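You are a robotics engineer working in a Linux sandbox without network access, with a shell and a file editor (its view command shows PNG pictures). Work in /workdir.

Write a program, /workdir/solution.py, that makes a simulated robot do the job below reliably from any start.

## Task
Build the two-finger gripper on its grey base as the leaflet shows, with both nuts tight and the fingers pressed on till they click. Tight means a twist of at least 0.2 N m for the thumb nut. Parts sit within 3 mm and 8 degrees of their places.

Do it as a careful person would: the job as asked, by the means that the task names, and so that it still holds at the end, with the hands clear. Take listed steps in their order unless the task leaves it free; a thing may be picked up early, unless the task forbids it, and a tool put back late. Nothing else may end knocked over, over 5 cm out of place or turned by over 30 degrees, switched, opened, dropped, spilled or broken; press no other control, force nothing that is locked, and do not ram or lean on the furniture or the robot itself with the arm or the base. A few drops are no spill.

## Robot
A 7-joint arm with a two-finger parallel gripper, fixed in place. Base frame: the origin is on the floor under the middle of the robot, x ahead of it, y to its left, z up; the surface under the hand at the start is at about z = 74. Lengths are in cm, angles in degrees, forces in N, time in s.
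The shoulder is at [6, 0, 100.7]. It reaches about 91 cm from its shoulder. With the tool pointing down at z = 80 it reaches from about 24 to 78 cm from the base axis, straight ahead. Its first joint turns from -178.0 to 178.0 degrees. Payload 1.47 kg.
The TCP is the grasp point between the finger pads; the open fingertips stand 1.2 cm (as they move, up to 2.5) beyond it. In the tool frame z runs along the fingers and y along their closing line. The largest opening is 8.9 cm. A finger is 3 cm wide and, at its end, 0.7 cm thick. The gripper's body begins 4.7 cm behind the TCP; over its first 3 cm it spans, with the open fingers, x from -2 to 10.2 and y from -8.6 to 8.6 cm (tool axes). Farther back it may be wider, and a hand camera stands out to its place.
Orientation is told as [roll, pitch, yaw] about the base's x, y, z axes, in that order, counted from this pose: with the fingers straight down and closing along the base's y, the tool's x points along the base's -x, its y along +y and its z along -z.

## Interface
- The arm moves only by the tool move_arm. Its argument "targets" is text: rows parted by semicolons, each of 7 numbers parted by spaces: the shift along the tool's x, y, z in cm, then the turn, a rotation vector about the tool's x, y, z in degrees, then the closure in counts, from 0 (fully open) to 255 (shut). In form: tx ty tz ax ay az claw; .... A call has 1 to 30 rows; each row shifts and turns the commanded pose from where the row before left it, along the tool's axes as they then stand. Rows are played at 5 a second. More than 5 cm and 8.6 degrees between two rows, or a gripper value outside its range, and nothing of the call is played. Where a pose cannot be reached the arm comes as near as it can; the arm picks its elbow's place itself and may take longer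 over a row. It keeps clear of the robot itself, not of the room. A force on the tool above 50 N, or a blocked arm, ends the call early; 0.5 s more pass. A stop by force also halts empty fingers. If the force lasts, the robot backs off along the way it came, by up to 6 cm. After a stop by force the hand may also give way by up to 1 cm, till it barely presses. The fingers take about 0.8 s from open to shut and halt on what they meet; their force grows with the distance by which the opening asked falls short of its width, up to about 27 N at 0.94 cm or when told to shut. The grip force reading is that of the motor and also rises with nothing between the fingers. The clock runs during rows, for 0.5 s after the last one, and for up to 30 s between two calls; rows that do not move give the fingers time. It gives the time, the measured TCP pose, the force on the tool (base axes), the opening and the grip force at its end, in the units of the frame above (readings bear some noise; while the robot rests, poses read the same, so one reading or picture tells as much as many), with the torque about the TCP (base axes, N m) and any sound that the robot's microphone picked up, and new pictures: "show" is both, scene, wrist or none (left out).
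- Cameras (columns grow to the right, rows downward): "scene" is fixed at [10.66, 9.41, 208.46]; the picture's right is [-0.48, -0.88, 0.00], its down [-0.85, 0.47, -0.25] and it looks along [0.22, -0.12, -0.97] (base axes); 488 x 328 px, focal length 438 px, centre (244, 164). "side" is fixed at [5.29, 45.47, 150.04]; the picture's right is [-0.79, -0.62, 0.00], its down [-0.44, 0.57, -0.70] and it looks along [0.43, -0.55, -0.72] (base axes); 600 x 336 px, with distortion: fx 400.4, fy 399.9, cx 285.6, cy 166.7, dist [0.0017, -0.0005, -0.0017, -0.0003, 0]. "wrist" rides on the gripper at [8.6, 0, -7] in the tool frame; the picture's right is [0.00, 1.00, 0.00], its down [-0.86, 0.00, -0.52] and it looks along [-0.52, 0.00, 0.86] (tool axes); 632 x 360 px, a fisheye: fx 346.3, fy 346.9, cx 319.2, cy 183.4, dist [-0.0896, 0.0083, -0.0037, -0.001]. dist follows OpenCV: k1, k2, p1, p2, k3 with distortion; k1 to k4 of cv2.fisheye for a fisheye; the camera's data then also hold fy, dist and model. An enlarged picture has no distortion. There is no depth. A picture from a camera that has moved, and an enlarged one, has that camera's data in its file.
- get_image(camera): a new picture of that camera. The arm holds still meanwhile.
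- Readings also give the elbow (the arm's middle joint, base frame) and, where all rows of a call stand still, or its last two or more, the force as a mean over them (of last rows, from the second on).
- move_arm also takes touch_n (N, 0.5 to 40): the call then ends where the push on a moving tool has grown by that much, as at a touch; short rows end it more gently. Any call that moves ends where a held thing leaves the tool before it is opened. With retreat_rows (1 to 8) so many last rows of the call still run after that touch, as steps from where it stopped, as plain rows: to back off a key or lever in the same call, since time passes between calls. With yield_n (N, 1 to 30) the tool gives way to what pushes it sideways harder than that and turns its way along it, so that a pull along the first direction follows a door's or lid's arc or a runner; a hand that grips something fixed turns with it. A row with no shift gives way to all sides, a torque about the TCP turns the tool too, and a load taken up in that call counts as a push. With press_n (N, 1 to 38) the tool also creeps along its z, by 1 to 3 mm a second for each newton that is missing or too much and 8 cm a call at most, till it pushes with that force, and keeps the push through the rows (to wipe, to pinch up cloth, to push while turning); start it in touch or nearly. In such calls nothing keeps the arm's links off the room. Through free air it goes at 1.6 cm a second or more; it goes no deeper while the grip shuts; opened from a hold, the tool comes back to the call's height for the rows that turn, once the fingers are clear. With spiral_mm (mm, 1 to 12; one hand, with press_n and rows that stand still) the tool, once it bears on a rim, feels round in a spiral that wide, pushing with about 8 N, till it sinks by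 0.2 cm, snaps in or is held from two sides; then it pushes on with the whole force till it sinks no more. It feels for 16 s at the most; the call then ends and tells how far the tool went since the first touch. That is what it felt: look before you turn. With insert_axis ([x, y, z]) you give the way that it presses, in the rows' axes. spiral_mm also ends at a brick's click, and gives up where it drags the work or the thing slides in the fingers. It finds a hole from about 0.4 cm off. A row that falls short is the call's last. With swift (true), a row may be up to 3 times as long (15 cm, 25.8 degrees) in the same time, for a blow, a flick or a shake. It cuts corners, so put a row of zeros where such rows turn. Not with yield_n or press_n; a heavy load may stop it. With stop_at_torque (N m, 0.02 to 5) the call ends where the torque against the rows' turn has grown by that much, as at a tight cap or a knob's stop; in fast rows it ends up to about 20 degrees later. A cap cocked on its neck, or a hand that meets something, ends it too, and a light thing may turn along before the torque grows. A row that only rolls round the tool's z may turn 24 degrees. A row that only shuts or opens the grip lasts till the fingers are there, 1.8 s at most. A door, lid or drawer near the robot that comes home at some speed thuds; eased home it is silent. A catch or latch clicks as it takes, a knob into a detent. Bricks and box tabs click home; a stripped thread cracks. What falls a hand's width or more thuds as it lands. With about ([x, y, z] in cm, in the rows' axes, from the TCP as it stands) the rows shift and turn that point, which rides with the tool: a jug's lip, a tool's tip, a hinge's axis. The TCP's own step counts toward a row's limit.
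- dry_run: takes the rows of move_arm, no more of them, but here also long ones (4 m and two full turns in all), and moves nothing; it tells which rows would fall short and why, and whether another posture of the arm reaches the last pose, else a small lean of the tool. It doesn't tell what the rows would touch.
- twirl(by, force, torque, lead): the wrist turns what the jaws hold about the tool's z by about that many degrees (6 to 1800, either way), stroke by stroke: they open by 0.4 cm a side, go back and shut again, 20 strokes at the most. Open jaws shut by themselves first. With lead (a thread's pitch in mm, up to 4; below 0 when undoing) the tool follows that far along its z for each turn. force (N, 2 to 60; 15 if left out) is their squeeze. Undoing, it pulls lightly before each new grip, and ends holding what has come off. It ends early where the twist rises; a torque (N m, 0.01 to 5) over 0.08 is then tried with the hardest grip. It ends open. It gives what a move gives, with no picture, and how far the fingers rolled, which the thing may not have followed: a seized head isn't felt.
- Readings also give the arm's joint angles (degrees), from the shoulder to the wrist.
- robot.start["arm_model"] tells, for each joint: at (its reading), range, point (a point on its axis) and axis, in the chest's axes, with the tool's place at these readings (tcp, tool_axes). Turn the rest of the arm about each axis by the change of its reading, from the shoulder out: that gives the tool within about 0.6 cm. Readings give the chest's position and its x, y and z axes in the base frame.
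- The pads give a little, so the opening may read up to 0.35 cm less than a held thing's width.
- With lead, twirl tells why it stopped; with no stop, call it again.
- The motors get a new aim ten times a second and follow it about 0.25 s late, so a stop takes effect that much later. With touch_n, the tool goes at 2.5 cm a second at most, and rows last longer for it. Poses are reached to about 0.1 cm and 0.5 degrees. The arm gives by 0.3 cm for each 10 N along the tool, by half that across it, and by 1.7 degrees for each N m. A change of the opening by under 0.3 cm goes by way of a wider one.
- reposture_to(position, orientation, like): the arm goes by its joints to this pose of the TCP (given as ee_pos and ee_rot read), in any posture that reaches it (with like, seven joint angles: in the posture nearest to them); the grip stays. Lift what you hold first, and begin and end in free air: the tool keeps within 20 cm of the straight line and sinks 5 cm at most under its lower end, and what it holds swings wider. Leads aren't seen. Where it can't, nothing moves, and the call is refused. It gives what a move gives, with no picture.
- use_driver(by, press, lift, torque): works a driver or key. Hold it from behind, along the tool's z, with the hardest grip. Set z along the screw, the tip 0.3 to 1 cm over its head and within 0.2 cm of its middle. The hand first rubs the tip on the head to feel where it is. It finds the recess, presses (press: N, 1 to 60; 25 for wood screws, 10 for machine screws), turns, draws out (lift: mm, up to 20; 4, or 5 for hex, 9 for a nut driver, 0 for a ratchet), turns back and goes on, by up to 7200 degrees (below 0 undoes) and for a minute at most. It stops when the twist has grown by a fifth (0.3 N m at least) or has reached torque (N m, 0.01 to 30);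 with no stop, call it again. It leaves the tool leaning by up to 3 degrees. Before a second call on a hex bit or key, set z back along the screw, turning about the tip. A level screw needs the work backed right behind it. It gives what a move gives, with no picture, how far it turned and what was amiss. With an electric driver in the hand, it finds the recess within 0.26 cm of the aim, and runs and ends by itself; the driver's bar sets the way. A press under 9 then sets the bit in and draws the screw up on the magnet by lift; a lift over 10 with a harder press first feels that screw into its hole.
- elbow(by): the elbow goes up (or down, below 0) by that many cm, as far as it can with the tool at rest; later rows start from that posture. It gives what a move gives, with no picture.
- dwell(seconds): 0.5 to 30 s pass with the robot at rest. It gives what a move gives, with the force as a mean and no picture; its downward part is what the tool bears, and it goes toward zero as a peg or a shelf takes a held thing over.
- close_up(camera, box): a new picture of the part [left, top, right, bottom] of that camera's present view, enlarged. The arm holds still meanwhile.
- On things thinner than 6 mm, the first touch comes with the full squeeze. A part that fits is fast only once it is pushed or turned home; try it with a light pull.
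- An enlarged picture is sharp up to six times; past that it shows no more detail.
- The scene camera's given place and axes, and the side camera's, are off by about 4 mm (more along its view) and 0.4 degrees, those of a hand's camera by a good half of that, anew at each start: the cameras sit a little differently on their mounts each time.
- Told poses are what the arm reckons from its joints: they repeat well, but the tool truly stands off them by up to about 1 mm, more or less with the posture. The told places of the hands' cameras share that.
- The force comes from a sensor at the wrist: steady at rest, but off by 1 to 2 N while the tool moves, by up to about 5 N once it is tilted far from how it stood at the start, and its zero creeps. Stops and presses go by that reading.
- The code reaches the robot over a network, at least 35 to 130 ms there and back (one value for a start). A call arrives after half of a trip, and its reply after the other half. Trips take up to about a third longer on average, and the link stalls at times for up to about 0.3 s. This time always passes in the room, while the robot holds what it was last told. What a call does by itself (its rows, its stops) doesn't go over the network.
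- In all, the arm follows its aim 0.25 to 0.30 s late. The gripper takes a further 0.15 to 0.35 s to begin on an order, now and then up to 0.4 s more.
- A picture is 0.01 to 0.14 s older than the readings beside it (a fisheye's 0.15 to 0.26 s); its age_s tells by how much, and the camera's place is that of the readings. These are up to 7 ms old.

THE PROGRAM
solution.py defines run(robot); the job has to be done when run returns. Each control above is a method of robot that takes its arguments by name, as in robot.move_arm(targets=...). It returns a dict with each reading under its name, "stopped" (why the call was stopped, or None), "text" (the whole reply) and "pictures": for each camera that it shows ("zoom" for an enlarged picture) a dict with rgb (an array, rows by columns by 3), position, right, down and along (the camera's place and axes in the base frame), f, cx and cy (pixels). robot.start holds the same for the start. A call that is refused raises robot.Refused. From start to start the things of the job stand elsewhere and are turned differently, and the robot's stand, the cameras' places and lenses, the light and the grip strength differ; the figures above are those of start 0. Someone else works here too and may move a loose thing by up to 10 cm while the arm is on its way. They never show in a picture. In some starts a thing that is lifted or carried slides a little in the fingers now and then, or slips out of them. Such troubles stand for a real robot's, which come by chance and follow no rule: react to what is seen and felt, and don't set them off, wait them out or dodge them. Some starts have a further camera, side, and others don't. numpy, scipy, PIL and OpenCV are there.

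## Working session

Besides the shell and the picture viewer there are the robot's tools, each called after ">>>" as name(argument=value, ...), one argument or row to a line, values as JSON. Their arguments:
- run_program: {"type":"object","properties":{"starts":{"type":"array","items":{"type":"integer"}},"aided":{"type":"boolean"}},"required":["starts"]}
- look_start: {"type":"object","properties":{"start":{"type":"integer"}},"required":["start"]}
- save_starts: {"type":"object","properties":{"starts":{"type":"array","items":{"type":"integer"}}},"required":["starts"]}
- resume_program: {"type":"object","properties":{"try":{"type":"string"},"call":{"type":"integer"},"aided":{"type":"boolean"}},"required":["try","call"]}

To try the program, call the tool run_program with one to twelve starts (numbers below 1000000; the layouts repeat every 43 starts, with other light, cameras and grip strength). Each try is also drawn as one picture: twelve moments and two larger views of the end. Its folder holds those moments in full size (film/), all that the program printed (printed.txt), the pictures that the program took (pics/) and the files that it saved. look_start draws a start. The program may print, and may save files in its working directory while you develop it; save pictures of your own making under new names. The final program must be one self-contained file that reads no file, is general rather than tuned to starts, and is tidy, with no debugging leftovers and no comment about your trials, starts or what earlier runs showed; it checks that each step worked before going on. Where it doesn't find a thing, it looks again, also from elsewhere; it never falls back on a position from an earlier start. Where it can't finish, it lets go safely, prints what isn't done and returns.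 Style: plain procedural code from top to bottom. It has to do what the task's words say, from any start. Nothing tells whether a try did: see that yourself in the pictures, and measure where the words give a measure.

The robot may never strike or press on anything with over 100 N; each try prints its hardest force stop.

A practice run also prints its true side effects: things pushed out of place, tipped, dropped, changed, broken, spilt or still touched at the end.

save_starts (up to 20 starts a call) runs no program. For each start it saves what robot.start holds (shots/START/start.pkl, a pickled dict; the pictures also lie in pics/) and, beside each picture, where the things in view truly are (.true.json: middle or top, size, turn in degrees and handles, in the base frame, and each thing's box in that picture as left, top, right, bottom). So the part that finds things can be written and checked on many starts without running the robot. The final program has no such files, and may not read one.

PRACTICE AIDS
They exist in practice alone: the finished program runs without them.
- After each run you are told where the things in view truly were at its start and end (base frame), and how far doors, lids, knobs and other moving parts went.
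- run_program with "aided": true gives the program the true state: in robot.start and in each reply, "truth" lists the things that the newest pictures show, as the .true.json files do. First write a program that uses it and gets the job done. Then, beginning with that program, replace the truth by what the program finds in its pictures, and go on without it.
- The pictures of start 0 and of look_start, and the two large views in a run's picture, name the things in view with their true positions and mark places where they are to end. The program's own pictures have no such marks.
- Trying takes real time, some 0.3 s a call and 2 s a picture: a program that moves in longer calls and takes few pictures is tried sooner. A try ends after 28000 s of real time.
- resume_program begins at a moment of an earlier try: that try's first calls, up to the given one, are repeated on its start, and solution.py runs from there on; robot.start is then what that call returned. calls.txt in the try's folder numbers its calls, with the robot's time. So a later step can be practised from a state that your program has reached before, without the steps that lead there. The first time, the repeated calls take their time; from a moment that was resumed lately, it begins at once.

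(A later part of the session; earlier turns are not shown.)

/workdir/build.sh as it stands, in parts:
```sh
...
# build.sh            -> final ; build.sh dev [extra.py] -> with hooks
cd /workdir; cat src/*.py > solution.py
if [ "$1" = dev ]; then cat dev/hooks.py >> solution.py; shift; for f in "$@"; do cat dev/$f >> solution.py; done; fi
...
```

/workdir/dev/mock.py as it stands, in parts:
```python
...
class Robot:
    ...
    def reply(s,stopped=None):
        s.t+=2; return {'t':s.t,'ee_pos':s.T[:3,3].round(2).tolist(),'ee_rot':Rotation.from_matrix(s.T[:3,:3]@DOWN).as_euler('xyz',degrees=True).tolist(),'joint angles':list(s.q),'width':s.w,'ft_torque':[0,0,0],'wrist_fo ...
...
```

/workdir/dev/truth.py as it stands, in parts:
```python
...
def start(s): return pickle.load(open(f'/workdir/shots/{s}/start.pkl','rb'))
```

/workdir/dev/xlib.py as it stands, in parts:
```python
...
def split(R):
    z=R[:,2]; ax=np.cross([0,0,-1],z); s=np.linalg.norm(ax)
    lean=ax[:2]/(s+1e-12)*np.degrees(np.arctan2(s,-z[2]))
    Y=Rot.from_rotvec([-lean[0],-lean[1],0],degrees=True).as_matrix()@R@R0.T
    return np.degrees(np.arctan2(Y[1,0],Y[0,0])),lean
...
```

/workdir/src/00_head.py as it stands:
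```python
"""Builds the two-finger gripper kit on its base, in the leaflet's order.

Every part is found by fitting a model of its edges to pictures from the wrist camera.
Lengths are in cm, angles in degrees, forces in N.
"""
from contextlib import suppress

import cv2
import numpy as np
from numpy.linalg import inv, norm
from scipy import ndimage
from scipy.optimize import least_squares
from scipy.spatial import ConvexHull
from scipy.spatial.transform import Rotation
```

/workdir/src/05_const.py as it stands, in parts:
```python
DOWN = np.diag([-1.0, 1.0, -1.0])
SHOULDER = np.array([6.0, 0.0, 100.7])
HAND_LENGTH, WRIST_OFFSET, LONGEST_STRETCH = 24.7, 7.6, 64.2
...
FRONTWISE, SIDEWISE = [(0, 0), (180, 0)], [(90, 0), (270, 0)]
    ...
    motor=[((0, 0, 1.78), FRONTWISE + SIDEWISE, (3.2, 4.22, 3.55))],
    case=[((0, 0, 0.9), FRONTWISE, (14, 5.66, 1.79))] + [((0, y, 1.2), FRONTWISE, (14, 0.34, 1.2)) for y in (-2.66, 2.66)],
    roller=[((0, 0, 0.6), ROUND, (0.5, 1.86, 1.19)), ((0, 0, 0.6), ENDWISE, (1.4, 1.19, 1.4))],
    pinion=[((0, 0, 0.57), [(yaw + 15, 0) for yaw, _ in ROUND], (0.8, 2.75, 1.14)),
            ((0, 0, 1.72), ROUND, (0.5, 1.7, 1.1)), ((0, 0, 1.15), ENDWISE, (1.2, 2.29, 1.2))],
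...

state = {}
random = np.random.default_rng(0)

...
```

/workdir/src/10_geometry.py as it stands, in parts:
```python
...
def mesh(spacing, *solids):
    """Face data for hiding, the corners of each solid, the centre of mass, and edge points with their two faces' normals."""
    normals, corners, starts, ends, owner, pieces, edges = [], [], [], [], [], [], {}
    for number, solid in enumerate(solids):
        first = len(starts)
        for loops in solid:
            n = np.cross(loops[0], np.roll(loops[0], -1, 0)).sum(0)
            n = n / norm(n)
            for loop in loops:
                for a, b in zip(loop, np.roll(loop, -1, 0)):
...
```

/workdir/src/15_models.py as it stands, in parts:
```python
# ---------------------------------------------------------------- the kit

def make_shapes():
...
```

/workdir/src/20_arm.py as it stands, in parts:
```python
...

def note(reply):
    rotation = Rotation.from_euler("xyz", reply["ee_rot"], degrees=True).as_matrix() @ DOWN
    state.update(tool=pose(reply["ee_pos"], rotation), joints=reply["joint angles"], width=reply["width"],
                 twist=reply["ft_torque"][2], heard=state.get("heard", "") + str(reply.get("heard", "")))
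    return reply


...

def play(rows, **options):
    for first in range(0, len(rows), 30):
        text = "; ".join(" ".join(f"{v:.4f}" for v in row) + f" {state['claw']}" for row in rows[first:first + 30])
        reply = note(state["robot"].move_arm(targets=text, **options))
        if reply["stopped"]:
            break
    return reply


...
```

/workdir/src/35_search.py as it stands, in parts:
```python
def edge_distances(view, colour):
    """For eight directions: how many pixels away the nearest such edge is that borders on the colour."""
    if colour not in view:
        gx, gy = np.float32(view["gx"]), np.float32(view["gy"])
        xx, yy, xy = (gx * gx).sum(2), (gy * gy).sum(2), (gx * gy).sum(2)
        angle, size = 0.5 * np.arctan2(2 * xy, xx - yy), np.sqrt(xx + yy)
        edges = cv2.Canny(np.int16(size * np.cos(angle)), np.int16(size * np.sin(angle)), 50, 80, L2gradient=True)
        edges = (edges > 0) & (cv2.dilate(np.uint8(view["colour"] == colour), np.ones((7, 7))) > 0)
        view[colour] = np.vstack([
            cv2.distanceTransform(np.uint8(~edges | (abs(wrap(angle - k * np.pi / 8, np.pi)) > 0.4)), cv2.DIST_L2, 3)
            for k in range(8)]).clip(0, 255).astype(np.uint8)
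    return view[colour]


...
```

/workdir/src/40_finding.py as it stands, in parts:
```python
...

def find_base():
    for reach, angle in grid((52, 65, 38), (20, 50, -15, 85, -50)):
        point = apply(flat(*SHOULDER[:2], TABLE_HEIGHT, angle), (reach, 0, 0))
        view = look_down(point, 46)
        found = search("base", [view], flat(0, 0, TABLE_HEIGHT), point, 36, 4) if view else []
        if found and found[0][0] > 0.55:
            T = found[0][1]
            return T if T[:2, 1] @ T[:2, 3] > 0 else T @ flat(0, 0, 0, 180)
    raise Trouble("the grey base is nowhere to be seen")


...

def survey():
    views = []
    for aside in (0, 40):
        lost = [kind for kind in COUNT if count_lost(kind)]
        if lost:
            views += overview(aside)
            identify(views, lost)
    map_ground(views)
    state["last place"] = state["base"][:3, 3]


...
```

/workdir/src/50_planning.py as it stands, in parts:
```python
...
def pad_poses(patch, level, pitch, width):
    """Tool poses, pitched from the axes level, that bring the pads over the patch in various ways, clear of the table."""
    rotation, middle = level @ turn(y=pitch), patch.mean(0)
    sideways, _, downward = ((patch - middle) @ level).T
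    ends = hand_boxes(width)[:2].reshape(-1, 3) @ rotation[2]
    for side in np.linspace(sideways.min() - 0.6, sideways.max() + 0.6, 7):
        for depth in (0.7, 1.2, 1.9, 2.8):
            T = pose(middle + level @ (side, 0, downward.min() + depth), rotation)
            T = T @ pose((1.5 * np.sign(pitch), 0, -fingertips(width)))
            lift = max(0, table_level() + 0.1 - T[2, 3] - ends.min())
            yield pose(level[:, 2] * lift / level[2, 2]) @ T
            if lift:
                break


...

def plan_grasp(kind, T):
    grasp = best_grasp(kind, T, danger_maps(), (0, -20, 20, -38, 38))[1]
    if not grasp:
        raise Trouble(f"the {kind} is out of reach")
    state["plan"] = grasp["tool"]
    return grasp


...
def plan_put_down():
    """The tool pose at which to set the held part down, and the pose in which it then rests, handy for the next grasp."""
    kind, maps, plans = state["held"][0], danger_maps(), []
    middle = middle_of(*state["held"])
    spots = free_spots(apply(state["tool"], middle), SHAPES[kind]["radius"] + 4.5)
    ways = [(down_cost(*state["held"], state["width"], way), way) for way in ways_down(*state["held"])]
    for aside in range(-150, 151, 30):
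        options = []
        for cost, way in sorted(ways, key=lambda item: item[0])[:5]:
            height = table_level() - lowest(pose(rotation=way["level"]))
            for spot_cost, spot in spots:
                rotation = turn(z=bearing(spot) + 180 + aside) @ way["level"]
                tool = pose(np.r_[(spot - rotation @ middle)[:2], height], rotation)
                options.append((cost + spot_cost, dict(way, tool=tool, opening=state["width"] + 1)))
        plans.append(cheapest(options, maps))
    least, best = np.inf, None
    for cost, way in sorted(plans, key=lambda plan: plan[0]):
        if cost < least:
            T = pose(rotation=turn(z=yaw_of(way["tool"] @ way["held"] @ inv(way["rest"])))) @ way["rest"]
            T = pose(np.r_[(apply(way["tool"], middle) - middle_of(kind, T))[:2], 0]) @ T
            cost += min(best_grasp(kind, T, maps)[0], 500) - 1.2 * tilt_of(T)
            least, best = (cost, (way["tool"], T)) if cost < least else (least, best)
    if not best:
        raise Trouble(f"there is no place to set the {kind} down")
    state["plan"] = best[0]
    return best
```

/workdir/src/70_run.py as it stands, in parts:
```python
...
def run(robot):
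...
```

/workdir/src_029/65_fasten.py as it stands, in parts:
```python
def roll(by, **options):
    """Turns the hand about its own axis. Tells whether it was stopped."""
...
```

```bash
cd /workdir && cat src/62_building.py src/65_fasten.py src/70_run.py
```

```text
# ---------------------------------------------------------------- building in

def measure_base(view, load=()):
    """Updates the base's place from the view, going also by the plates on it."""
    kind = next(("base_to_" + plate for plate in ("cover", "case") if count_built(plate)), "base")
    others = [thing for thing in assembly() if thing[0] not in ("base", "case", "cover")] + list(load)
    T, share = fit(kind, state["base"], [view], [0.08, 0.08, 0, 0, 0, 0.15], others)
    if share > 0.4:
        state["base"] = T


def measure_built(view, key, load=()):
    """Updates a built part's place from the view. Tells whether the view shows it there."""
    kind, T = key[0], state["base"] @ state["built"][key]
    others = [thing for thing in assembly() if not np.allclose(thing[1], T) or thing[0] != kind] + list(load)
    T, share = fit(kind, T, [view], [0.1, 0.1, 0.04, 0, 0, 1.5 * bool(PERIOD[kind])], others)
    if share > 0.45:
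        state["built"][key] = inv(state["base"]) @ T
    return share > 0.45


def exact_seat(kind, number, view, load):
    """The seat in the base's frame, following the part that carries it."""
    seat, carrier = seat_pose(kind, number), SEATS[kind][4]
    if not carrier:
        return raised(seat, THREAD_LENGTH if kind == "nut" else 0)
    key = carrier, number % COUNT[carrier]
    measure_built(view, key, load)
    T, nominal = state["built"][key], seat_pose(*key)
    drift = flat(*T[:2, 3], nominal[2, 3], yaw_of(T)) @ inv(nominal)
    if kind == "slide":
        meshing = seat[:3, 1] * 1.2
        drift = pose((apply(drift, meshing) - meshing) * (1, 0.5, 0))
    return drift @ seat


def measure_held():
    """Updates the held part's pose in the fingers from a new view, which it returns."""
    check_hold()
    kind, tool = state["held"][0], state["tool"]
    view = view_of(kind, held_pose())
    spin, axes = bool(PERIOD[kind]), tool[:3, :3]
    T, share = fit(kind, held_pose(), [view], [0.35, 0.08, 0.35, 0.7, 5, 2 * spin], assembly(), axes)
    near, near_share = fit(kind, held_pose(), [view], [0.1, 0.06, 0.06, 0.3, 0.7, 1.5 * spin], assembly(), axes)
    if near_share > share - 0.04:
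        T, share = near, near_share
    if share < 0.4:
        raise Trouble(f"the {kind} doesn't show properly in the fingers")
    state["held"] = kind, inv(tool) @ T
    return view


def line_up(number, yaw):
    """Brings the held part exactly over its seat. Returns the pose in which it is to sit."""
    kind = state["held"][0]
    seat = state["base"] @ seat_pose(kind, number) @ flat(0, 0, 0, yaw)

    def over_seat(by):
        return raised(seat, table_level() + SEATS[kind][3] + by - seat[2, 3]) @ inv(state["held"][1])

    fly(over_seat(0.6))
    for _ in range(4):
        hover = over_seat(0.6)
        go(hover, step=1.0, touch_n=6)
        view = measure_held()
        load = [(kind, held_pose())]
        measure_base(view, load)
        seat = state["base"] @ exact_seat(kind, number, view, load) @ flat(0, 0, 0, yaw)
        change = inv(hover) @ over_seat(0.6)
        if norm(change[:3, 3]) < 0.25 and norm(rotvec(change)) < 2:
            break
    go(over_seat(0.3), step=0.3, touch_n=5)
    return seat


def gap_over(seat):
    return held_pose()[2, 3] - seat[2, 3]


def insert(seat):
    """Lowers the held part until it sits, feeling for the way in where it catches."""
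    goal = seat @ inv(state["held"][1])
    for attempt in range(4):
        go(raised(goal, -0.35), step=0.2, touch_n=6)
        check_hold()
        if attempt:
            measure_held()
        if gap_over(seat) < 0.2 + 0.06 * attempt:
            return
        play([[0] * 6] * 2, press_n=9, spiral_mm=2.5)
        state["aim"] = pose(state["tool"][:3, 3], goal[:3, :3])
        goal = raised(state["aim"], -gap_over(seat))
    raise Trouble(f"the {state['held'][0]} doesn't go in")


def press_home():
    """Presses the held finger on until it clicks or withstands a light pull."""
    for force in (10, 18, 28, None):
        if "snap" in state["heard"] or "click" in state["heard"]:
            return
        home = state["aim"]
        if go(raised(home, 0.5), step=0.1, touch_n=2.5)["stopped"]:
            return
        if force:
            go(raised(home, -0.08 * force), step=0.1, touch_n=force)
    raise Trouble("the finger doesn't click")


def start_thread():
    """Gives the held nut its first turn on the stud and leaves it there."""
    note(state["robot"].twirl(by=450, lead=1.25))
    state.update(aim=state["tool"], claw=claw_for(3.9), held=None)


def seat_error(kind, number, T):
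    """The shift and turn that would bring a part from the pose T, in the base's frame, exactly to its seat."""
    seat = seat_pose(kind, number)
    yaw = wrap(yaw_of(seat) - yaw_of(T), PERIOD[kind]) if PERIOD[kind] else 0
    return np.r_[middle_of(kind, seat) - middle_of(kind, T), 0, 0, yaw]


def sits_well(kind, number, T):
    error = seat_error(kind, number, T)
    return norm(error[:3]) < 0.3 and abs(error[5]) < 7 and tilt_of(T) < 4


def take_up_play(kind, number):
    """Eases a seated part that is still in the fingers to the middle of its slide's play."""
    view = view_of(kind, held_pose())
    measure_base(view)
    if measure_built(view, (kind, number)):
        T, base = state["built"][kind, number], state["base"]
        error = seat_error(kind, number, T) * (1, 1, 0, 0, 0, 1)
        if norm(error[:2]) > 0.07 or abs(error[5]) > 1.5:
            eased = nudge(T, error, middle_of(kind, T))
            go(base @ eased @ inv(base @ T) @ state["aim"], step=0.05, touch_n=3)
            state["built"][kind, number] = eased


def inspect_seat(kind, number):
    """The pose in the base's frame of a part that is on or over the seat, seen from several sides; None if none is."""
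    seat = state["base"] @ seat_pose(kind, number)
    views = look_round(middle_of(kind, seat), 26, SHAPES[kind]["radius"] + 5)
    spread = [0.15, 0.15, 0.2, 1.5, 1.5, 3 * bool(PERIOD[kind])]
    heights = np.arange(0, min(2.5, SEATS[kind][3] - SEATS[kind][2]) + 0.3, 0.5)
    T, share = max((fit(kind, raised(seat, by), views, spread, assembly()) for by in heights), key=lambda f: f[1])
    return inv(state["base"]) @ T if share > 0.48 else None


def confirm(kind, number):
    """Makes sure that the part which the fingers have just left sits in its place."""
    rise()
    view = view_of(kind, state["base"] @ state["built"][kind, number])
    measure_base(view)
    if measure_built(view, (kind, number)) and sits_well(kind, number, state["built"][kind, number]):
        return
    del state["built"][kind, number]
    T = inspect_seat(kind, number)
    if T is None:
        raise Trouble(f"the {kind} doesn't show on its seat")
    if kind not in ("nut", "finger") and not sits_well(kind, number, T):
        state["loose"].append((kind, state["base"] @ T))
        raise Trouble(f"the {kind} doesn't sit right")
    state["built"][kind, number] = T


def build_in():
    """Puts the held part in its place."""
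    kind = state["held"][0]
    _, number, yaw = best_seat(*state["held"])
    seat = line_up(number, yaw)
    state.update({"heard": "", "last place": seat[:3, 3]})
    insert(seat)
    if kind == "finger":
        press_home()
    T = inv(state["base"]) @ held_pose() @ flat(0, 0, 0, -yaw)
    state["built"][kind, number] = flat(*T[:2, 3], seat[2, 3] - table_level() - 0.16 * (kind == "nut"), yaw_of(T))
    if kind == "nut":
        start_thread()
        rise()
        return
    if kind in ("finger", "sleeve"):
        take_up_play(kind, number)
    let_go()
    confirm(kind, number)


def roll(by, **options):
    """Turns the hand about its own axis. Tells whether it was stopped."""
    count = int(abs(by) // 24) + 1
    stopped = play([[0, 0, 0, 0, 0, by / count]] * count, **options)["stopped"]
    aim = state["aim"]
    state["aim"] = aim @ flat(0, 0, 0, yaw_of(inv(aim) @ state["tool"]) if stopped else by)
    return bool(stopped)


def stroke(twist):
    """Takes a new grip on the nut and turns it clockwise, up to that twist. Tells whether that was reached."""
    set_opening(3.4)
    roll(-135 - state["joints"][6])
    zero = state["twist"]
    set_opening(0)
    return roll(270, stop_at_torque=max(0.02, twist - (state["twist"] - zero)))


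def tighten(number):
    """Runs the nut down and tightens it; the fingers slip round its knurl well before the thread could strip."""
    seat = state["base"] @ seat_pose("nut", number)
    tool = grasp_pose(apply(seat, (0, 0, 1.0)), facing(bearing(seat[:3, 3]) + 180), 2.55)
    fly(tool)
    set_opening(3.9)
    view = view_of("nut", seat)
    measure_base(view)
    measure_built(view, ("nut", number))
    tool[:2, 3] = (state["base"] @ state["built"]["nut", number])[:2, 3]
    if go(tool, step=0.5, touch_n=5)["stopped"]:
        raise Trouble("the fingers don't get round the nut")
    snug = any(stroke(0.1) for _ in range(11))
    for _ in range(6 if snug else 0):
        stroke(0.4)
    tight = snug and any(stroke(TIGHT + 0.02) for _ in range(12))
    set_opening(3.4)
    roll(-state["joints"][6])
    state["built"]["nut", number][2, 3] = SEATS["nut"][2]
    confirm("nut", number)
    T = state["built"]["nut", number]
    if not snug and T[2, 3] > SEATS["nut"][2] + 0.85 * THREAD_LENGTH:
        state["loose"].append(("nut", state["base"] @ state["built"].pop(("nut", number))))
        raise Trouble("the nut's thread hasn't caught")
    if not tight or not sits_well("nut", number, T):
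        raise Trouble("the nut isn't tight")
    state["tight"].add(number)


# ---------------------------------------------------------------- the job

def search_seats(kind):
    """Looks whether a lost part has fallen onto its own seat."""
    for number in range(COUNT[kind]):
        T = inspect_seat(kind, number) if count_lost(kind) and (kind, number) not in state["built"] else None
        if T is not None and sits_well(kind, number, T) and kind not in ("nut", "finger"):
            state["built"][kind, number] = T
        elif T is not None:
            state["loose"].append((kind, state["base"] @ T))


def sightings_of(kind):
    """Searches for a lost part round its last place, then twice all over the work area, the base included."""
    near, base = np.r_[state["last place"][:2], table_level()], apply(state["base"], (0, 0, 4))
    for aside in (None, 0, -40):
        views = look_round(near, 34, 40) if aside is None else overview(aside)
        for spot in strange_spots(kind, views):
            yield examine(kind, spot, 2 + 0.5 * SHAPES[kind]["radius"])
        if aside is not None or norm((near - base)[:2]) < 12:
            search_seats(kind)
            yield examine(kind, base, 9) if count_lost(kind) else (0, None)
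        if aside:
            identify(views, [kind])


def find_again(kind):
    """Adds a lost part to the loose things, or to the built ones if it has fallen onto its seat."""
    set_opening(OPEN)
    best, lost = (0, None), count_lost(kind)
    for sighting in sightings_of(kind):
        best = best_of([best, sighting])
        if best[0] > 0.53 or count_lost(kind) < lost:
            break
    if count_lost(kind) == lost:
        if best[0] < 0.47:
            raise Trouble(f"a {kind} is nowhere to be seen")
        state["loose"].append((kind, best[1]))


def loose_nuts():
    return [number for kind, number in state["built"] if kind == "nut" and number not in state["tight"]]


def next_move(kind):
    """Does the next thing that brings a part of this kind nearer to being built in."""
    if state["held"]:
        put_down()
    elif loose_nuts():
        tighten(loose_nuts()[0])
    else:
        thing = next_thing(kind)
        state["loose"] = [other for other in state["loose"] if other is not thing]
        state["last place"] = middle_of(*thing)
        if take(*thing) and thing[0] == kind:
            build_in()
        else:
            put_down()


def install(kind):
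    """Builds in the parts of this kind, starting afresh from what is seen whenever a step fails."""
    for _ in range(14 + 4 * COUNT[kind]):
        if count_lost(kind) > bool(state["held"]):
            find_again(kind)
        if count_built(kind) == COUNT[kind] and not loose_nuts():
            return
        try:
            next_move(kind)
        except Trouble as trouble:
            print(f"Trying again: {trouble}.")
            state["tried"] += [state["plan"]] * (state["plan"] is not None)
            state["plan"] = None
            rise()
    raise Trouble(f"a {kind} can't be built in")


def final_check():
    """Looks at the finished gripper from several sides for the parts that show on top."""
    views = look_round(apply(state["base"], (0, 0, 9)), 27, 10)
    for view in views:
        measure_base(view)
    for kind, number in [key for key in state["built"] if key[0] in ("cover", "nut", "finger", "sleeve")]:
        T = state["base"] @ state["built"][kind, number]
        others = [thing for thing in assembly() if not np.allclose(thing[1], T)]
        T, share = fit(kind, T, views, [0.1, 0.1, 0.1, 0.5, 0.5, 1.5 * bool(PERIOD[kind])], others)
        if share < 0.35 or not sits_well(kind, number, inv(state["base"]) @ T):
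            raise Trouble(f"a {kind} doesn't show in its place")


def withdraw():
    """Sets down what is still in the fingers and takes the hand clear."""
    try:
        if state["held"]:
            put_down()
    except Trouble:
        if state["held"]:
            go(raised(state["aim"], table_level() - lowest(state["aim"])), step=0.5, touch_n=3)
            let_go()
    go(above(state["aim"], 10))


def run(robot):
    note(robot.start)
    lens = robot.start["pictures"]["wrist"]
    state.update(robot=robot, claw=0, aim=state["tool"], lens=lens, mount=inv(state["tool"]) @ told_camera(lens),
                 arm=robot.start["arm_model"], correction=np.eye(4), rests={}, loose=[], built={}, tight=set(),
                 chest=pose(robot.start["chest position"], np.transpose(robot.start["chest axes"])),
                 held=None, plan=None, tried=[], twins={kind: twins(kind) for kind in COUNT})
    try:
        state["base"] = find_base()
        calibrate()
        survey()
        for kind in SEATS:
            install(kind)
        final_check()
        print("The gripper is built.")
    except (Trouble, robot.Refused) as trouble:
        missing = [kind for kind in SEATS if count_built(kind) < COUNT[kind]] + ["tightening"] * len(loose_nuts()[:1])
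        print(f"Stopped: {trouble}. Not done: {', '.join(missing) or 'the last check'}.")
    withdraw()
```

```bash
cd /workdir && cp -r src src_032 && cat dev/ed.py && cat > /tmp/tidy.py <<'EOF'
exec(open('dev/ed.py').read())
import glob,re
def S(f,a,b):
    p='src/'+f
    t=open(p).read()
    assert t.count(a)==1,(f,a,t.count(a))
    open(p,'w').write(t.replace(a,b))
S('00_head.py','''Every part is found by fitting a model of its edges to pictures from the wrist camera.
Lengths are in cm, angles in degrees, forces in N.
''','''Every part is found by fitting a model of its edges to pictures from the wrist camera. It is measured again
before the grip, in the fingers and on its seat. A part that has been moved or has fallen is searched for and,
where need be, stood upright on the table before it is built in.

Lengths are in cm, angles in degrees, forces in N, torques in N m. Poses are 4 x 4 matrices.
''')
S('05_const.py','''    case=[((0, 0, 0.9), FRONTWISE, (14, 5.66, 1.79))] + [((0, y, 1.2), FRONTWISE, (14, 0.34, 1.2)) for y in (-2.66, 2.66)],
''','''    case=[((0, 0, 0.9), FRONTWISE, (14, 5.66, 1.79))]
    + [((0, y, 1.2), FRONTWISE, (14, 0.34, 1.2)) for y in (-2.66, 2.66)],
''')
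S('05_const.py','''state = {}
''','''# What is known so far. Its main entries:
#   tool, aim   the tool's measured and commanded pose
#   base        the base's pose
#   loose       the parts not yet built in, as (kind, pose)
#   built       (kind, seat's number) -> pose in the base's frame
#   held        (kind, pose in the tool's frame), or None
#   ground      a map of heights round the base
#   plan, tried the tool pose now aimed for, and those that came to nothing
state = {}
''')
S('05_const.py','''DOWN = np.diag([-1.0, 1.0, -1.0])
''','''# ---------------------------------------------------------------- the robot and the kit

DOWN = np.diag([-1.0, 1.0, -1.0])
''')
S('10_geometry.py','''"""Face data for hiding, the corners of each solid, the centre of mass, and edge points with their two faces' normals."""''',
 '''"""A shape: its faces, each solid's corners, its centre of mass, and edge points with their faces' normals."""''')
S('15_models.py','# ---------------------------------------------------------------- the kit\n','# ---------------------------------------------------------------- the kit\'s shapes\n')
S('50_planning.py','''"""Tool poses, pitched from the axes level, that bring the pads over the patch in various ways, clear of the table."""''',
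 '''"""Tool poses, pitched from the axes level, that bring the pads over the patch and keep clear of the table."""''')
S('50_planning.py','''"""The tool pose at which to set the held part down, and the pose in which it then rests, handy for the next grasp."""''',
 '''"""The tool pose at which to set the held part down, handy for the next grasp, and the pose in which it rests."""''')
S('35_search.py','def edge_distances(view, colour):\n','# ---------------------------------------------------------------- searching the views\n\ndef edge_distances(view, colour):\n')
S('65_fasten.py','def roll(by, **options):\n','# ---------------------------------------------------------------- tightening the nuts\n\ndef roll(by, **options):\n')
S('20_arm.py','def note(reply):\n','def note(reply):\n    """Keeps the readings of a reply."""\n')
S('20_arm.py','def play(rows, **options):\n','def play(rows, **options):\n    """Plays rows of shifts and turns at the present closure, until one is stopped. Returns the last reply."""\n')
S('40_finding.py','def find_base():\n','def find_base():\n    """The base\'s rough pose, its y pointing away from the robot; the table is looked over spot by spot."""\n')
S('40_finding.py','def survey():\n','def survey():\n    """Finds the loose parts, from a second side if some don\'t show, and maps the ground between them."""\n')
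S('50_planning.py','def plan_grasp(kind, T):\n','def plan_grasp(kind, T):\n    """The best grasp on the part among all that is known to be round it."""\n')
S('70_run.py','def run(robot):\n','def run(robot):\n    """Finds the base and the parts, builds them in kind by kind, checks the result and takes the hand clear."""\n')
files=sorted(glob.glob('src/*.py'))
for i,f in enumerate(files):
    t=open(f).read().strip('\n')+'\n'
    if i<len(files)-1: t+='\n' if i==0 else '\n\n'
    open(f,'w').write(t)
EOF
python /tmp/tidy.py && ./build.sh && awk 'length>120{print FILENAME": "FNR}' solution.py; python - <<'EOF'
import re
t=open('/workdir/solution.py').read()
print(len(re.findall(r'\n\n\n\n',t)), [m.start() for m in re.finditer(r'[^\n]\n\n?(def |# -----)',t) if not t[:m.start()+1].split('\n')[-1].startswith('# ----')])
print(re.findall(r'^# -+ .*',t,re.M))
print(re.findall(r'.*(?:open\(|truth|imwrite|pickle|debug|DEV).*',t))
EOF
python -m pyflakes solution.py 2>&1 | head; time python dev/mock.py 1 0.03 | tail -15
```

```text
def sub(f,a,b,n=1):
    f='/workdir/'+f; s=open(f).read(); assert s.count(a)>=1,(f,a); open(f,'w').write(s.replace(a,b) if n==0 else s.replace(a,b,n))
def between(f,a,b,new):
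    f='/workdir/'+f; s=open(f).read(); i=s.index(a); j=s.index(b,i) if b else len(s); open(f,'w').write(s[:i]+new+s[j:])
1797 solution.py
0 [702]
['# ---------------------------------------------------------------- the robot and the kit', '# ---------------------------------------------------------------- poses', '# ---------------------------------------------------------------- meshes', "# ---------------------------------------------------------------- the kit's shapes", '# ---------------------------------------------------------------- moving the arm', '# ---------------------------------------------------------------- seeing', '# ---------------------------------------------------------------- searching the views', '# ---------------------------------------------------------------- finding the things', '# ---------------------------------------------------------------- planning', '# ---------------------------------------------------------------- handling the parts', '# ---------------------------------------------------------------- building in', '# ---------------------------------------------------------------- tightening the nuts', '# ---------------------------------------------------------------- the job']
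[]
python3.13: No module named pyflakes
Trying again: the motor has slipped out of the fingers.
Trying again: the case has slipped out of the fingers.
Trying again: the roller has slipped out of the fingers.
The gripper is built.
built 16 calls 501 20 s
real	0m21.345s
user	0m21.172s
sys	0m0.153s
```

>>> run_program(
  starts=[20,21,22,23,24,25],
  aided=false,
)

```text
start 20: the program ran to its end; ended at 1020 s after 514 calls; force stops 0; side effects: none; picture: runs/032_start20/film.png
truly, at the start (base frame, cm): gear motor middle [57.8, 37.0, 76.8], turned 171.0 degrees; gear case middle [37.6, 37.1, 74.9], turned 44.0 degrees; brass pinion middle [44.8, 10.4, 75.1], turned 132.0 degrees; slotted cover middle [64.9, 22.1, 75.4], turned -43.0 degrees; spacer tube middle [26.6, 55.6, 75.8], turned -56.0 degrees; guide roller middle [8.2, 39.7, 74.6], turned -139.0 degrees; toothed slide middle [51.9, 10.4, 75.6], turned -127.0 degrees; finger sleeve middle [36.0, 24.9, 75.2], turned -58.0 degrees; spacer tube middle [50.3, 45.0, 75.8], turned -158.0 degrees; guide roller middle [23.4, 46.5, 74.6], turned 171.0 degrees; toothed slide middle [50.5, -0.6, 75.6], turned -69.0 degrees; finger sleeve middle [28.8, 32.0, 75.2], turned -41.0 degrees; thumb nut middle [24.9, 35.1, 75.2], turned -156.0 degrees; gripper finger middle [35.2, 44.9, 77.1], turned -14.0 degrees; thumb nut middle [43.6, 18.0, 75.2], turned 31.0 degrees; gripper finger middle [60.7, 11.7, 77.1], turned 65.0 degrees
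truly, at the end (base frame, cm): gear motor middle [46.7, 29.7, 77.8], turned 135.0 degrees; gear case middle [46.7, 29.7, 79.5], turned -45.0 degrees; brass pinion middle [46.7, 29.7, 80.3], turned 45.0 degrees; slotted cover middle [46.7, 29.7, 80.6], turned -45.0 degrees; spacer tube middle [50.6, 25.7, 76.8], turned -176.0 degrees; guide roller middle [50.6, 25.8, 79.7], turned 85.0 degrees; toothed slide middle [46.4, 27.6, 80.7], turned 136.0 degrees; finger sleeve middle [45.4, 31.0, 86.4], turned -45.0 degrees; spacer tube middle [42.7, 33.7, 76.8], turned -7.0 degrees; guide roller middle [42.7, 33.7, 79.8], turned -128.0 degrees; toothed slide middle [47.0, 31.8, 80.8], turned -46.0 degrees; finger sleeve middle [48.0, 28.4, 86.4], turned 135.0 degrees; thumb nut middle [50.6, 25.7, 82.0], turned -23.0 degrees; gripper finger middle [47.4, 27.7, 84.1], turned 136.0 degrees; thumb nut middle [42.7, 33.7, 82.0], turned 142.0 degrees; gripper finger middle [46.1, 31.6, 84.1], turned -45.0 degrees
Trying again: the pinion has slipped out of the fingers.
The gripper is built.

start 21: the program ran to its end; ended at 1127 s after 566 calls; force stops 0; side effects: none; picture: runs/032_start21/film.png
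truly, at the start (base frame, cm): gear motor middle [42.4, 20.4, 76.8], turned 178.0 degrees; gear case middle [30.6, 53.7, 74.9], turned 143.0 degrees; brass pinion middle [33.8, 14.4, 75.1], turned 147.0 degrees; slotted cover middle [57.1, 24.3, 75.4], turned -51.0 degrees; spacer tube middle [28.8, 36.7, 75.8], turned -148.0 degrees; guide roller middle [12.2, 57.3, 74.6], turned -101.0 degrees; toothed slide middle [50.1, -0.7, 75.6], turned -2.0 degrees; finger sleeve middle [38.7, 26.4, 75.2], turned -22.0 degrees; spacer tube middle [16.0, 42.9, 75.8], turned 12.0 degrees; guide roller middle [14.0, 47.1, 74.6], turned -83.0 degrees; toothed slide middle [23.9, 24.7, 75.6], turned -46.0 degrees; finger sleeve middle [27.2, 28.5, 75.2], turned -34.0 degrees; thumb nut middle [6.9, 46.4, 75.2], turned 59.0 degrees; gripper finger middle [41.2, 44.1, 77.1], turned 104.0 degrees; thumb nut middle [25.0, 41.5, 75.2], turned -176.0 degrees; gripper finger middle [20.1, 37.8, 77.1], turned -90.0 degrees
truly, at the end (base frame, cm): gear motor middle [39.6, 36.7, 77.8], turned -44.0 degrees; gear case middle [39.6, 36.8, 79.5], turned 135.0 degrees; brass pinion middle [39.6, 36.7, 80.3], turned -132.0 degrees; slotted cover middle [39.6, 36.7, 80.6], turned 135.0 degrees; spacer tube middle [43.6, 32.8, 76.8], turned 136.0 degrees; guide roller middle [43.6, 32.8, 79.8], turned 94.0 degrees; toothed slide middle [39.3, 34.5, 80.8], turned 135.0 degrees; finger sleeve middle [38.4, 38.0, 86.4], turned 135.0 degrees; spacer tube middle [35.6, 40.8, 76.8], turned 44.0 degrees; guide roller middle [35.7, 40.7, 79.7], turned -23.0 degrees; toothed slide middle [39.9, 38.8, 80.7], turned -45.0 degrees; finger sleeve middle [40.9, 35.3, 86.4], turned -45.0 degrees;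 thumb nut middle [35.6, 40.7, 82.0], turned 5.0 degrees; gripper finger middle [40.2, 34.7, 84.1], turned 135.0 degrees; thumb nut middle [43.6, 32.8, 82.0], turned 85.0 degrees; gripper finger middle [39.0, 38.7, 84.1], turned -44.0 degrees
Trying again: the pinion has slipped out of the fingers.
Trying again: the pinion has slipped out of the fingers.
Trying again: the nut has slipped out of the fingers.
The gripper is built.

start 22: the program ran to its end; ended at 1003 s after 479 calls; force stops 0; side effects: none; picture: runs/032_start22/film.png
truly, at the start (base frame, cm): gear motor middle [29.0, 11.6, 76.8], turned -27.0 degrees; gear case middle [55.2, 29.0, 74.9], turned 123.0 degrees; brass pinion middle [49.7, -19.1, 75.1], turned 79.0 degrees; slotted cover middle [59.4, -21.4, 75.4], turned -78.0 degrees; spacer tube middle [36.6, -2.4, 75.8], turned -148.0 degrees; guide roller middle [40.5, 38.6, 74.6], turned -111.0 degrees; toothed slide middle [42.5, -32.6, 75.6], turned 83.0 degrees; finger sleeve middle [44.0, 16.8, 75.2], turned -104.0 degrees; spacer tube middle [31.3, 24.4, 75.8], turned 153.0 degrees; guide roller middle [29.0, -0.1, 74.6], turned -44.0 degrees; toothed slide middle [58.8, 4.0, 75.6], turned 82.0 degrees; finger sleeve middle [34.6, 3.8, 75.2], turned -101.0 degrees; thumb nut middle [36.0, 25.4, 75.2], turned 31.0 degrees; gripper finger middle [43.3, -9.7, 77.1], turned 88.0 degrees; thumb nut middle [40.2, 8.8, 75.2], turned 115.0 degrees; gripper finger middle [37.4, -11.3, 77.1], turned -104.0 degrees
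truly, at the end (base frame, cm): gear motor middle [49.0, 3.0, 77.8], turned 0.0 degrees; gear case middle [49.0, 3.0, 79.5], turned -90.0 degrees; brass pinion middle [49.0, 3.0, 80.3], turned -176.0 degrees; slotted cover middle [49.0, 3.0, 80.6], turned 90.0 degrees; spacer tube middle [49.0, 8.6, 76.8], turned -28.0 degrees; guide roller middle [49.0, 8.6, 79.8], turned -113.0 degrees; toothed slide middle [50.7, 4.4, 80.8], turned -91.0 degrees; finger sleeve middle [49.0, 4.8, 86.4], turned -90.0 degrees; spacer tube middle [49.0, -2.6, 76.8], turned 48.0 degrees; guide roller middle [49.0, -2.6, 79.7], turned 122.0 degrees; toothed slide middle [47.3, 1.6, 80.7], turned 90.0 degrees; finger sleeve middle [49.0, 1.1, 86.4], turned 90.0 degrees; thumb nut middle [49.0, 8.6, 82.0], turned 54.0 degrees; gripper finger middle [50.0, 4.9, 84.1], turned -90.0 degrees; thumb nut middle [49.0, -2.6, 82.0], turned -175.0 degrees; gripper finger middle [48.1, 1.1, 84.1], turned 90.0 degrees
The gripper is built.

start 23: the program ran to its end; ended at 1534 s after 799 calls; force stops 0; side effects: none; picture: runs/032_start23/film.png
truly, at the start (base frame, cm): gear motor middle [12.8, 44.9, 76.8], turned 136.0 degrees; gear case middle [28.9, 54.3, 74.9], turned 146.0 degrees; brass pinion middle [49.7, 43.8, 75.1], turned 56.0 degrees; slotted cover middle [59.5, 25.6, 75.4], turned -51.0 degrees; spacer tube middle [22.3, 62.6, 75.8], turned -19.0 degrees; guide roller middle [8.0, 53.7, 74.6], turned -158.0 degrees; toothed slide middle [42.7, 17.6, 75.6], turned -169.0 degrees; finger sleeve middle [38.8, 26.3, 75.2], turned -81.0 degrees; spacer tube middle [33.9, 64.4, 75.8], turned -119.0 degrees; guide roller middle [14.5, 37.6, 74.6],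 turned -124.0 degrees; toothed slide middle [53.4, 35.8, 75.6], turned -141.0 degrees; finger sleeve middle [22.9, 34.2, 75.2], turned -12.0 degrees; thumb nut middle [18.5, 59.1, 75.2], turned 66.0 degrees; gripper finger middle [24.9, 23.2, 77.1], turned 84.0 degrees; thumb nut middle [5.6, 48.3, 75.2], turned -84.0 degrees; gripper finger middle [58.0, 10.3, 77.1], turned 92.0 degrees
truly, at the end (base frame, cm): gear motor middle [39.5, 36.8, 77.8], turned -134.0 degrees; gear case middle [39.6, 36.8, 79.5], turned 135.0 degrees; brass pinion middle [39.5, 36.8, 80.3], turned -130.0 degrees; slotted cover middle [39.6, 36.7, 80.6], turned 135.0 degrees; spacer tube middle [35.6, 40.7, 76.8], turned -19.0 degrees; guide roller middle [43.5, 32.8, 79.8], turned 36.0 degrees; toothed slide middle [39.3, 34.6, 80.8], turned 135.0 degrees; finger sleeve middle [40.8, 35.4, 86.4], turned -45.0 degrees; spacer tube middle [43.6, 32.8, 76.8], turned 124.0 degrees; guide roller middle [35.6, 40.7, 79.7], turned -59.0 degrees; toothed slide middle [39.8, 39.0, 80.7], turned -45.0 degrees; finger sleeve middle [38.2, 38.1, 86.4], turned 135.0 degrees; thumb nut middle [35.6, 40.7, 82.0], turned 20.0 degrees; gripper finger middle [40.2, 34.7, 84.1], turned 134.0 degrees; thumb nut middle [43.6, 32.8, 82.0], turned -107.0 degrees; gripper finger middle [38.9, 38.8, 84.1], turned -44.0 degrees
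Trying again: the spacer has slipped out of the fingers.
Trying again: the motor has slipped out of the fingers.
Trying again: the arm doesn't get there.
Trying again: the arm doesn't get there.
Trying again: the motor has slipped out of the fingers.
Trying again: the nut has slipped out of the fingers.
Trying again: the fingers don't close properly on the nut.
The gripper is built.

start 24: the program ran to its end; ended at 1072 s after 521 calls; force stops 0; side effects: none; picture: runs/032_start24/film.png
truly, at the start (base frame, cm): gear motor middle [24.7, 42.0, 76.8], turned -78.0 degrees; gear case middle [36.6, 57.5, 74.9], turned 117.0 degrees; brass pinion middle [59.4, 9.4, 75.1], turned -79.0 degrees; slotted cover middle [70.5, 29.5, 75.4], turned -42.0 degrees; spacer tube middle [30.3, 38.7, 75.8], turned 88.0 degrees; guide roller middle [61.6, 29.0, 74.6], turned 170.0 degrees; toothed slide middle [52.7, 43.8, 75.6], turned -117.0 degrees; finger sleeve middle [33.9, 24.3, 75.2], turned -54.0 degrees; spacer tube middle [22.0, 50.3, 75.8], turned 147.0 degrees; guide roller middle [47.7, 25.4, 74.6], turned 4.0 degrees; toothed slide middle [47.3, 15.0, 75.6], turned -163.0 degrees; finger sleeve middle [40.9, 39.5, 75.2], turned -51.0 degrees; thumb nut middle [14.4, 42.2, 75.2], turned 94.0 degrees; gripper finger middle [46.7, 48.0, 77.1], turned 69.0 degrees; thumb nut middle [41.1, 22.6, 75.2], turned 91.0 degrees; gripper finger middle [52.4, 19.8, 77.1], turned -87.0 degrees
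truly, at the end (base frame, cm): gear motor middle [50.3, 33.2, 77.8], turned 135.0 degrees; gear case middle [50.2, 33.3, 79.5], turned -45.0 degrees; brass pinion middle [50.3, 33.2, 80.3], turned -131.0 degrees; slotted cover middle [50.2, 33.2, 80.6], turned -45.0 degrees; spacer tube middle [46.2, 37.2, 76.8], turned 88.0 degrees; guide roller middle [54.2, 29.3, 79.7], turned 113.0 degrees; toothed slide middle [50.6, 35.4, 80.8], turned -45.0 degrees; finger sleeve middle [49.0, 34.5, 86.4], turned -45.0 degrees; spacer tube middle [54.2, 29.3, 76.8], turned 27.0 degrees; guide roller middle [46.2, 37.2, 79.8], turned -101.0 degrees; toothed slide middle [50.0, 31.0, 80.7], turned 135.0 degrees; finger sleeve middle [51.6, 31.8, 86.4], turned 135.0 degrees; thumb nut middle [46.2, 37.2, 82.0], turned -102.0 degrees; gripper finger middle [49.7, 35.2, 84.1], turned -45.0 degrees; thumb nut middle [54.2, 29.3, 82.0], turned -115.0 degrees; gripper finger middle [51.0, 31.1, 84.1], turned 135.0 degrees
Trying again: the cover has slipped out of the fingers.
The gripper is built.

start 25: the program ran to its end; ended at 1148 s after 552 calls; force stops 0; side effects: none; picture: runs/032_start25/film.png
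truly, at the start (base frame, cm): gear motor middle [41.5, 65.6, 76.8], turned -128.0 degrees; gear case middle [27.4, 63.2, 74.9], turned 39.0 degrees; brass pinion middle [54.1, 35.4, 75.1], turned -116.0 degrees; slotted cover middle [64.6, 38.5, 75.4], turned -24.0 degrees; spacer tube middle [18.2, 55.6, 75.8], turned -3.0 degrees; guide roller middle [45.3, 62.0, 74.6], turned -51.0 degrees; toothed slide middle [62.3, 22.6, 75.6], turned 23.0 degrees; finger sleeve middle [42.2, 42.0, 75.2], turned -73.0 degrees; spacer tube middle [37.1, 39.8, 75.8], turned 178.0 degrees; guide roller middle [10.1, 72.4, 74.6], turned -34.0 degrees; toothed slide middle [51.4, 30.0, 75.6], turned 151.0 degrees; finger sleeve middle [36.5, 48.1, 75.2], turned -44.0 degrees; thumb nut middle [30.9, 55.4, 75.2], turned 0.0 degrees; gripper finger middle [56.4, 62.2, 77.1], turned 41.0 degrees; thumb nut middle [38.2, 60.0, 75.2], turned 94.0 degrees; gripper finger middle [41.2, 33.9, 77.1], turned 110.0 degrees
truly, at the end (base frame, cm): gear motor middle [46.7, 50.9, 77.8], turned -45.0 degrees; gear case middle [46.7, 50.9, 79.5], turned 135.0 degrees; brass pinion middle [46.6, 50.9, 80.3], turned -46.0 degrees; slotted cover middle [46.7, 50.9, 80.6], turned 135.0 degrees; spacer tube middle [42.7, 54.9, 76.8], turned 57.0 degrees; guide roller middle [42.7, 54.9, 79.7], turned 8.0 degrees; toothed slide middle [46.3, 48.9, 80.8], turned 135.0 degrees; finger sleeve middle [47.9, 49.6, 86.4], turned 135.0 degrees; spacer tube middle [50.7, 46.9, 76.8], turned 133.0 degrees; guide roller middle [50.6, 46.9, 79.8], turned 152.0 degrees; toothed slide middle [47.0, 53.0, 80.7], turned -46.0 degrees; finger sleeve middle [45.4, 52.2, 86.4], turned -45.0 degrees; thumb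 nut middle [42.7, 54.9, 82.0], turned -14.0 degrees; gripper finger middle [47.2, 49.0, 84.1], turned 135.0 degrees; thumb nut middle [50.6, 47.0, 82.0], turned -55.0 degrees; gripper finger middle [46.0, 52.8, 84.1], turned -44.0 degrees
Trying again: the pinion has slipped out of the fingers.
The gripper is built.
```

View /workdir/runs/032_start23/film.png

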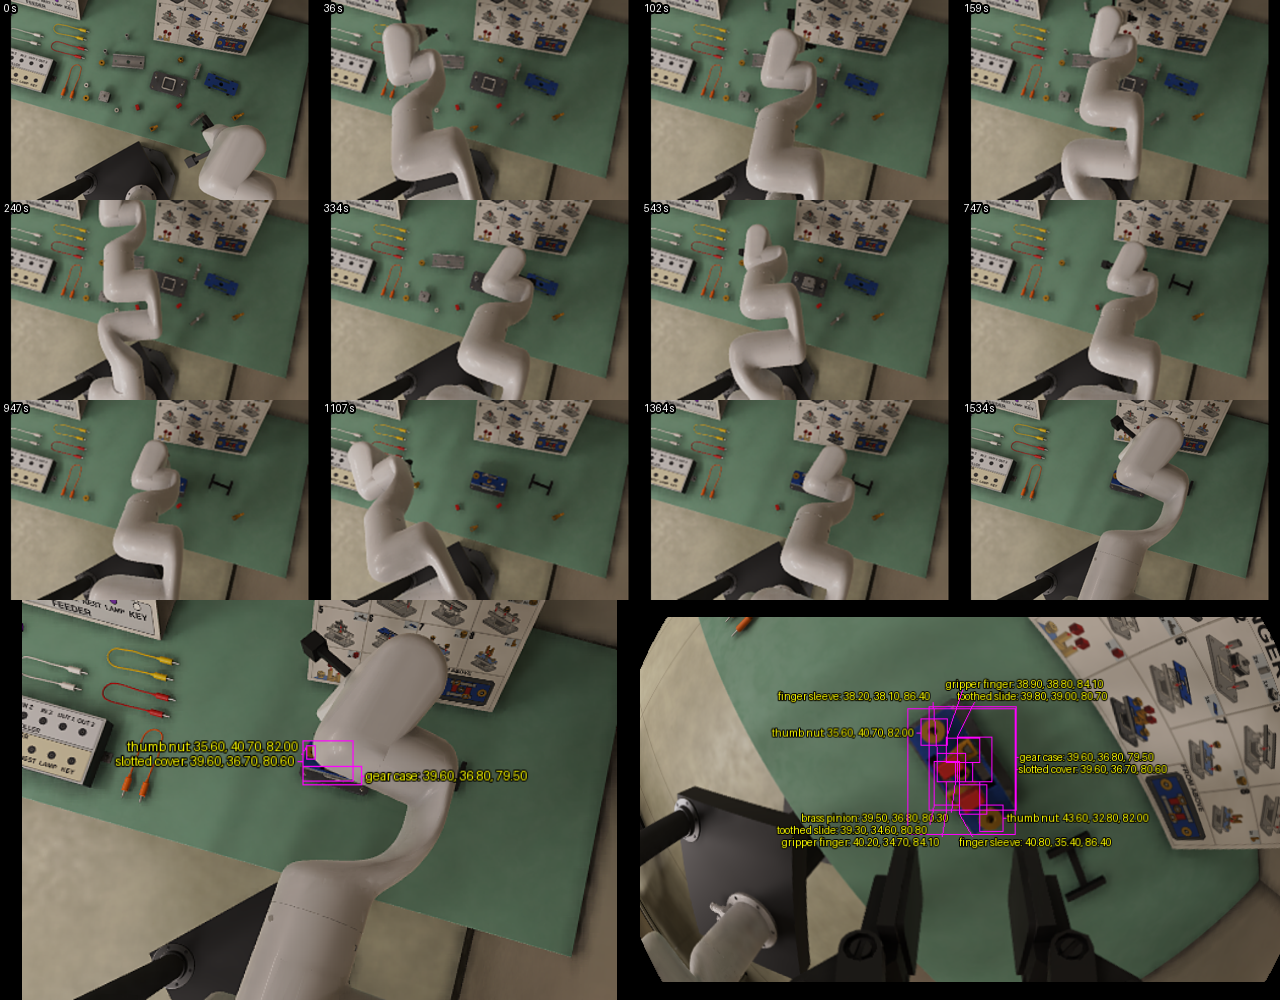

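```bash
cd /workdir && ls runs/032_start23 && head -c 1500 runs/032_start23/calls.txt && echo && grep -c . runs/032_start23/calls.txt && grep -n -i "refus\|stopp" runs/032_start23/calls.txt | cut -c1-220 | head -20; cat runs/032_start23/printed.txt
```

```text
calls.txt
film
film.png
pics
printed.txt
solution.py
1 3.7 s reposture_to
2 4.5 s move_arm
3 4.6 s close_up
4 7.3 s reposture_to
5 8.1 s move_arm
6 8.1 s close_up
7 10.1 s reposture_to
8 10.9 s move_arm
9 11.0 s close_up
10 13.4 s reposture_to
11 14.2 s move_arm
12 14.2 s close_up
13 15.7 s reposture_to
14 16.5 s move_arm
15 16.5 s close_up
16 19.8 s reposture_to
17 20.6 s move_arm
18 20.6 s close_up
19 23.9 s reposture_to
20 24.7 s move_arm
21 24.8 s close_up
22 26.2 s reposture_to
23 27.0 s move_arm
24 27.0 s close_up
25 29.4 s reposture_to
26 30.2 s move_arm
27 30.2 s close_up
28 33.0 s reposture_to
29 33.9 s move_arm
30 33.9 s close_up
31 35.1 s reposture_to
32 35.9 s move_arm
33 35.9 s close_up
34 38.0 s reposture_to
35 39.6 s move_arm
36 39.6 s close_up
37 40.8 s reposture_to
38 41.6 s move_arm
39 41.9 s close_up
40 44.2 s reposture_to
41 45.8 s move_arm
42 45.9 s close_up
43 47.0 s reposture_to
44 47.9 s move_arm
45 47.9 s close_up
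46 50.0 s reposture_to
47 51.6 s move_arm
48 51.8 s close_up
49 53.8 s reposture_to
50 55.6 s move_arm
51 55.6 s close_up
52 77.0 s reposture_to
53 80.0 s move_arm
54 80.0 s close_up
55 83.5 s move_arm
56 86.5 s move_arm
57 86.5 s close_up
58 88.2 s move_arm
59 90.2 s move_arm
60 92.4 s reposture_to
61 93.6 s move_arm
62 95.6 s move_arm
63 99.0 s reposture_to
64 99.8 s move_arm
65 99.9 s close_up
66 102.2 s reposture_to
67 103.0 s move_arm
68 103.0 s close_up
69 105.3 s reposture_to
70 106.2 s move_arm
71 106.2 s close_up
72 111.0 s reposture_to
73 111.8 s move_arm
74 111.8 s close_up
75 114.9
792
Trying again: the spacer has slipped out of the fingers.
Trying again: the motor has slipped out of the fingers.
Trying again: the arm doesn't get there.
Trying again: the arm doesn't get there.
Trying again: the motor has slipped out of the fingers.
Trying again: the nut has slipped out of the fingers.
Trying again: the fingers don't close properly on the nut.
The gripper is built.
```

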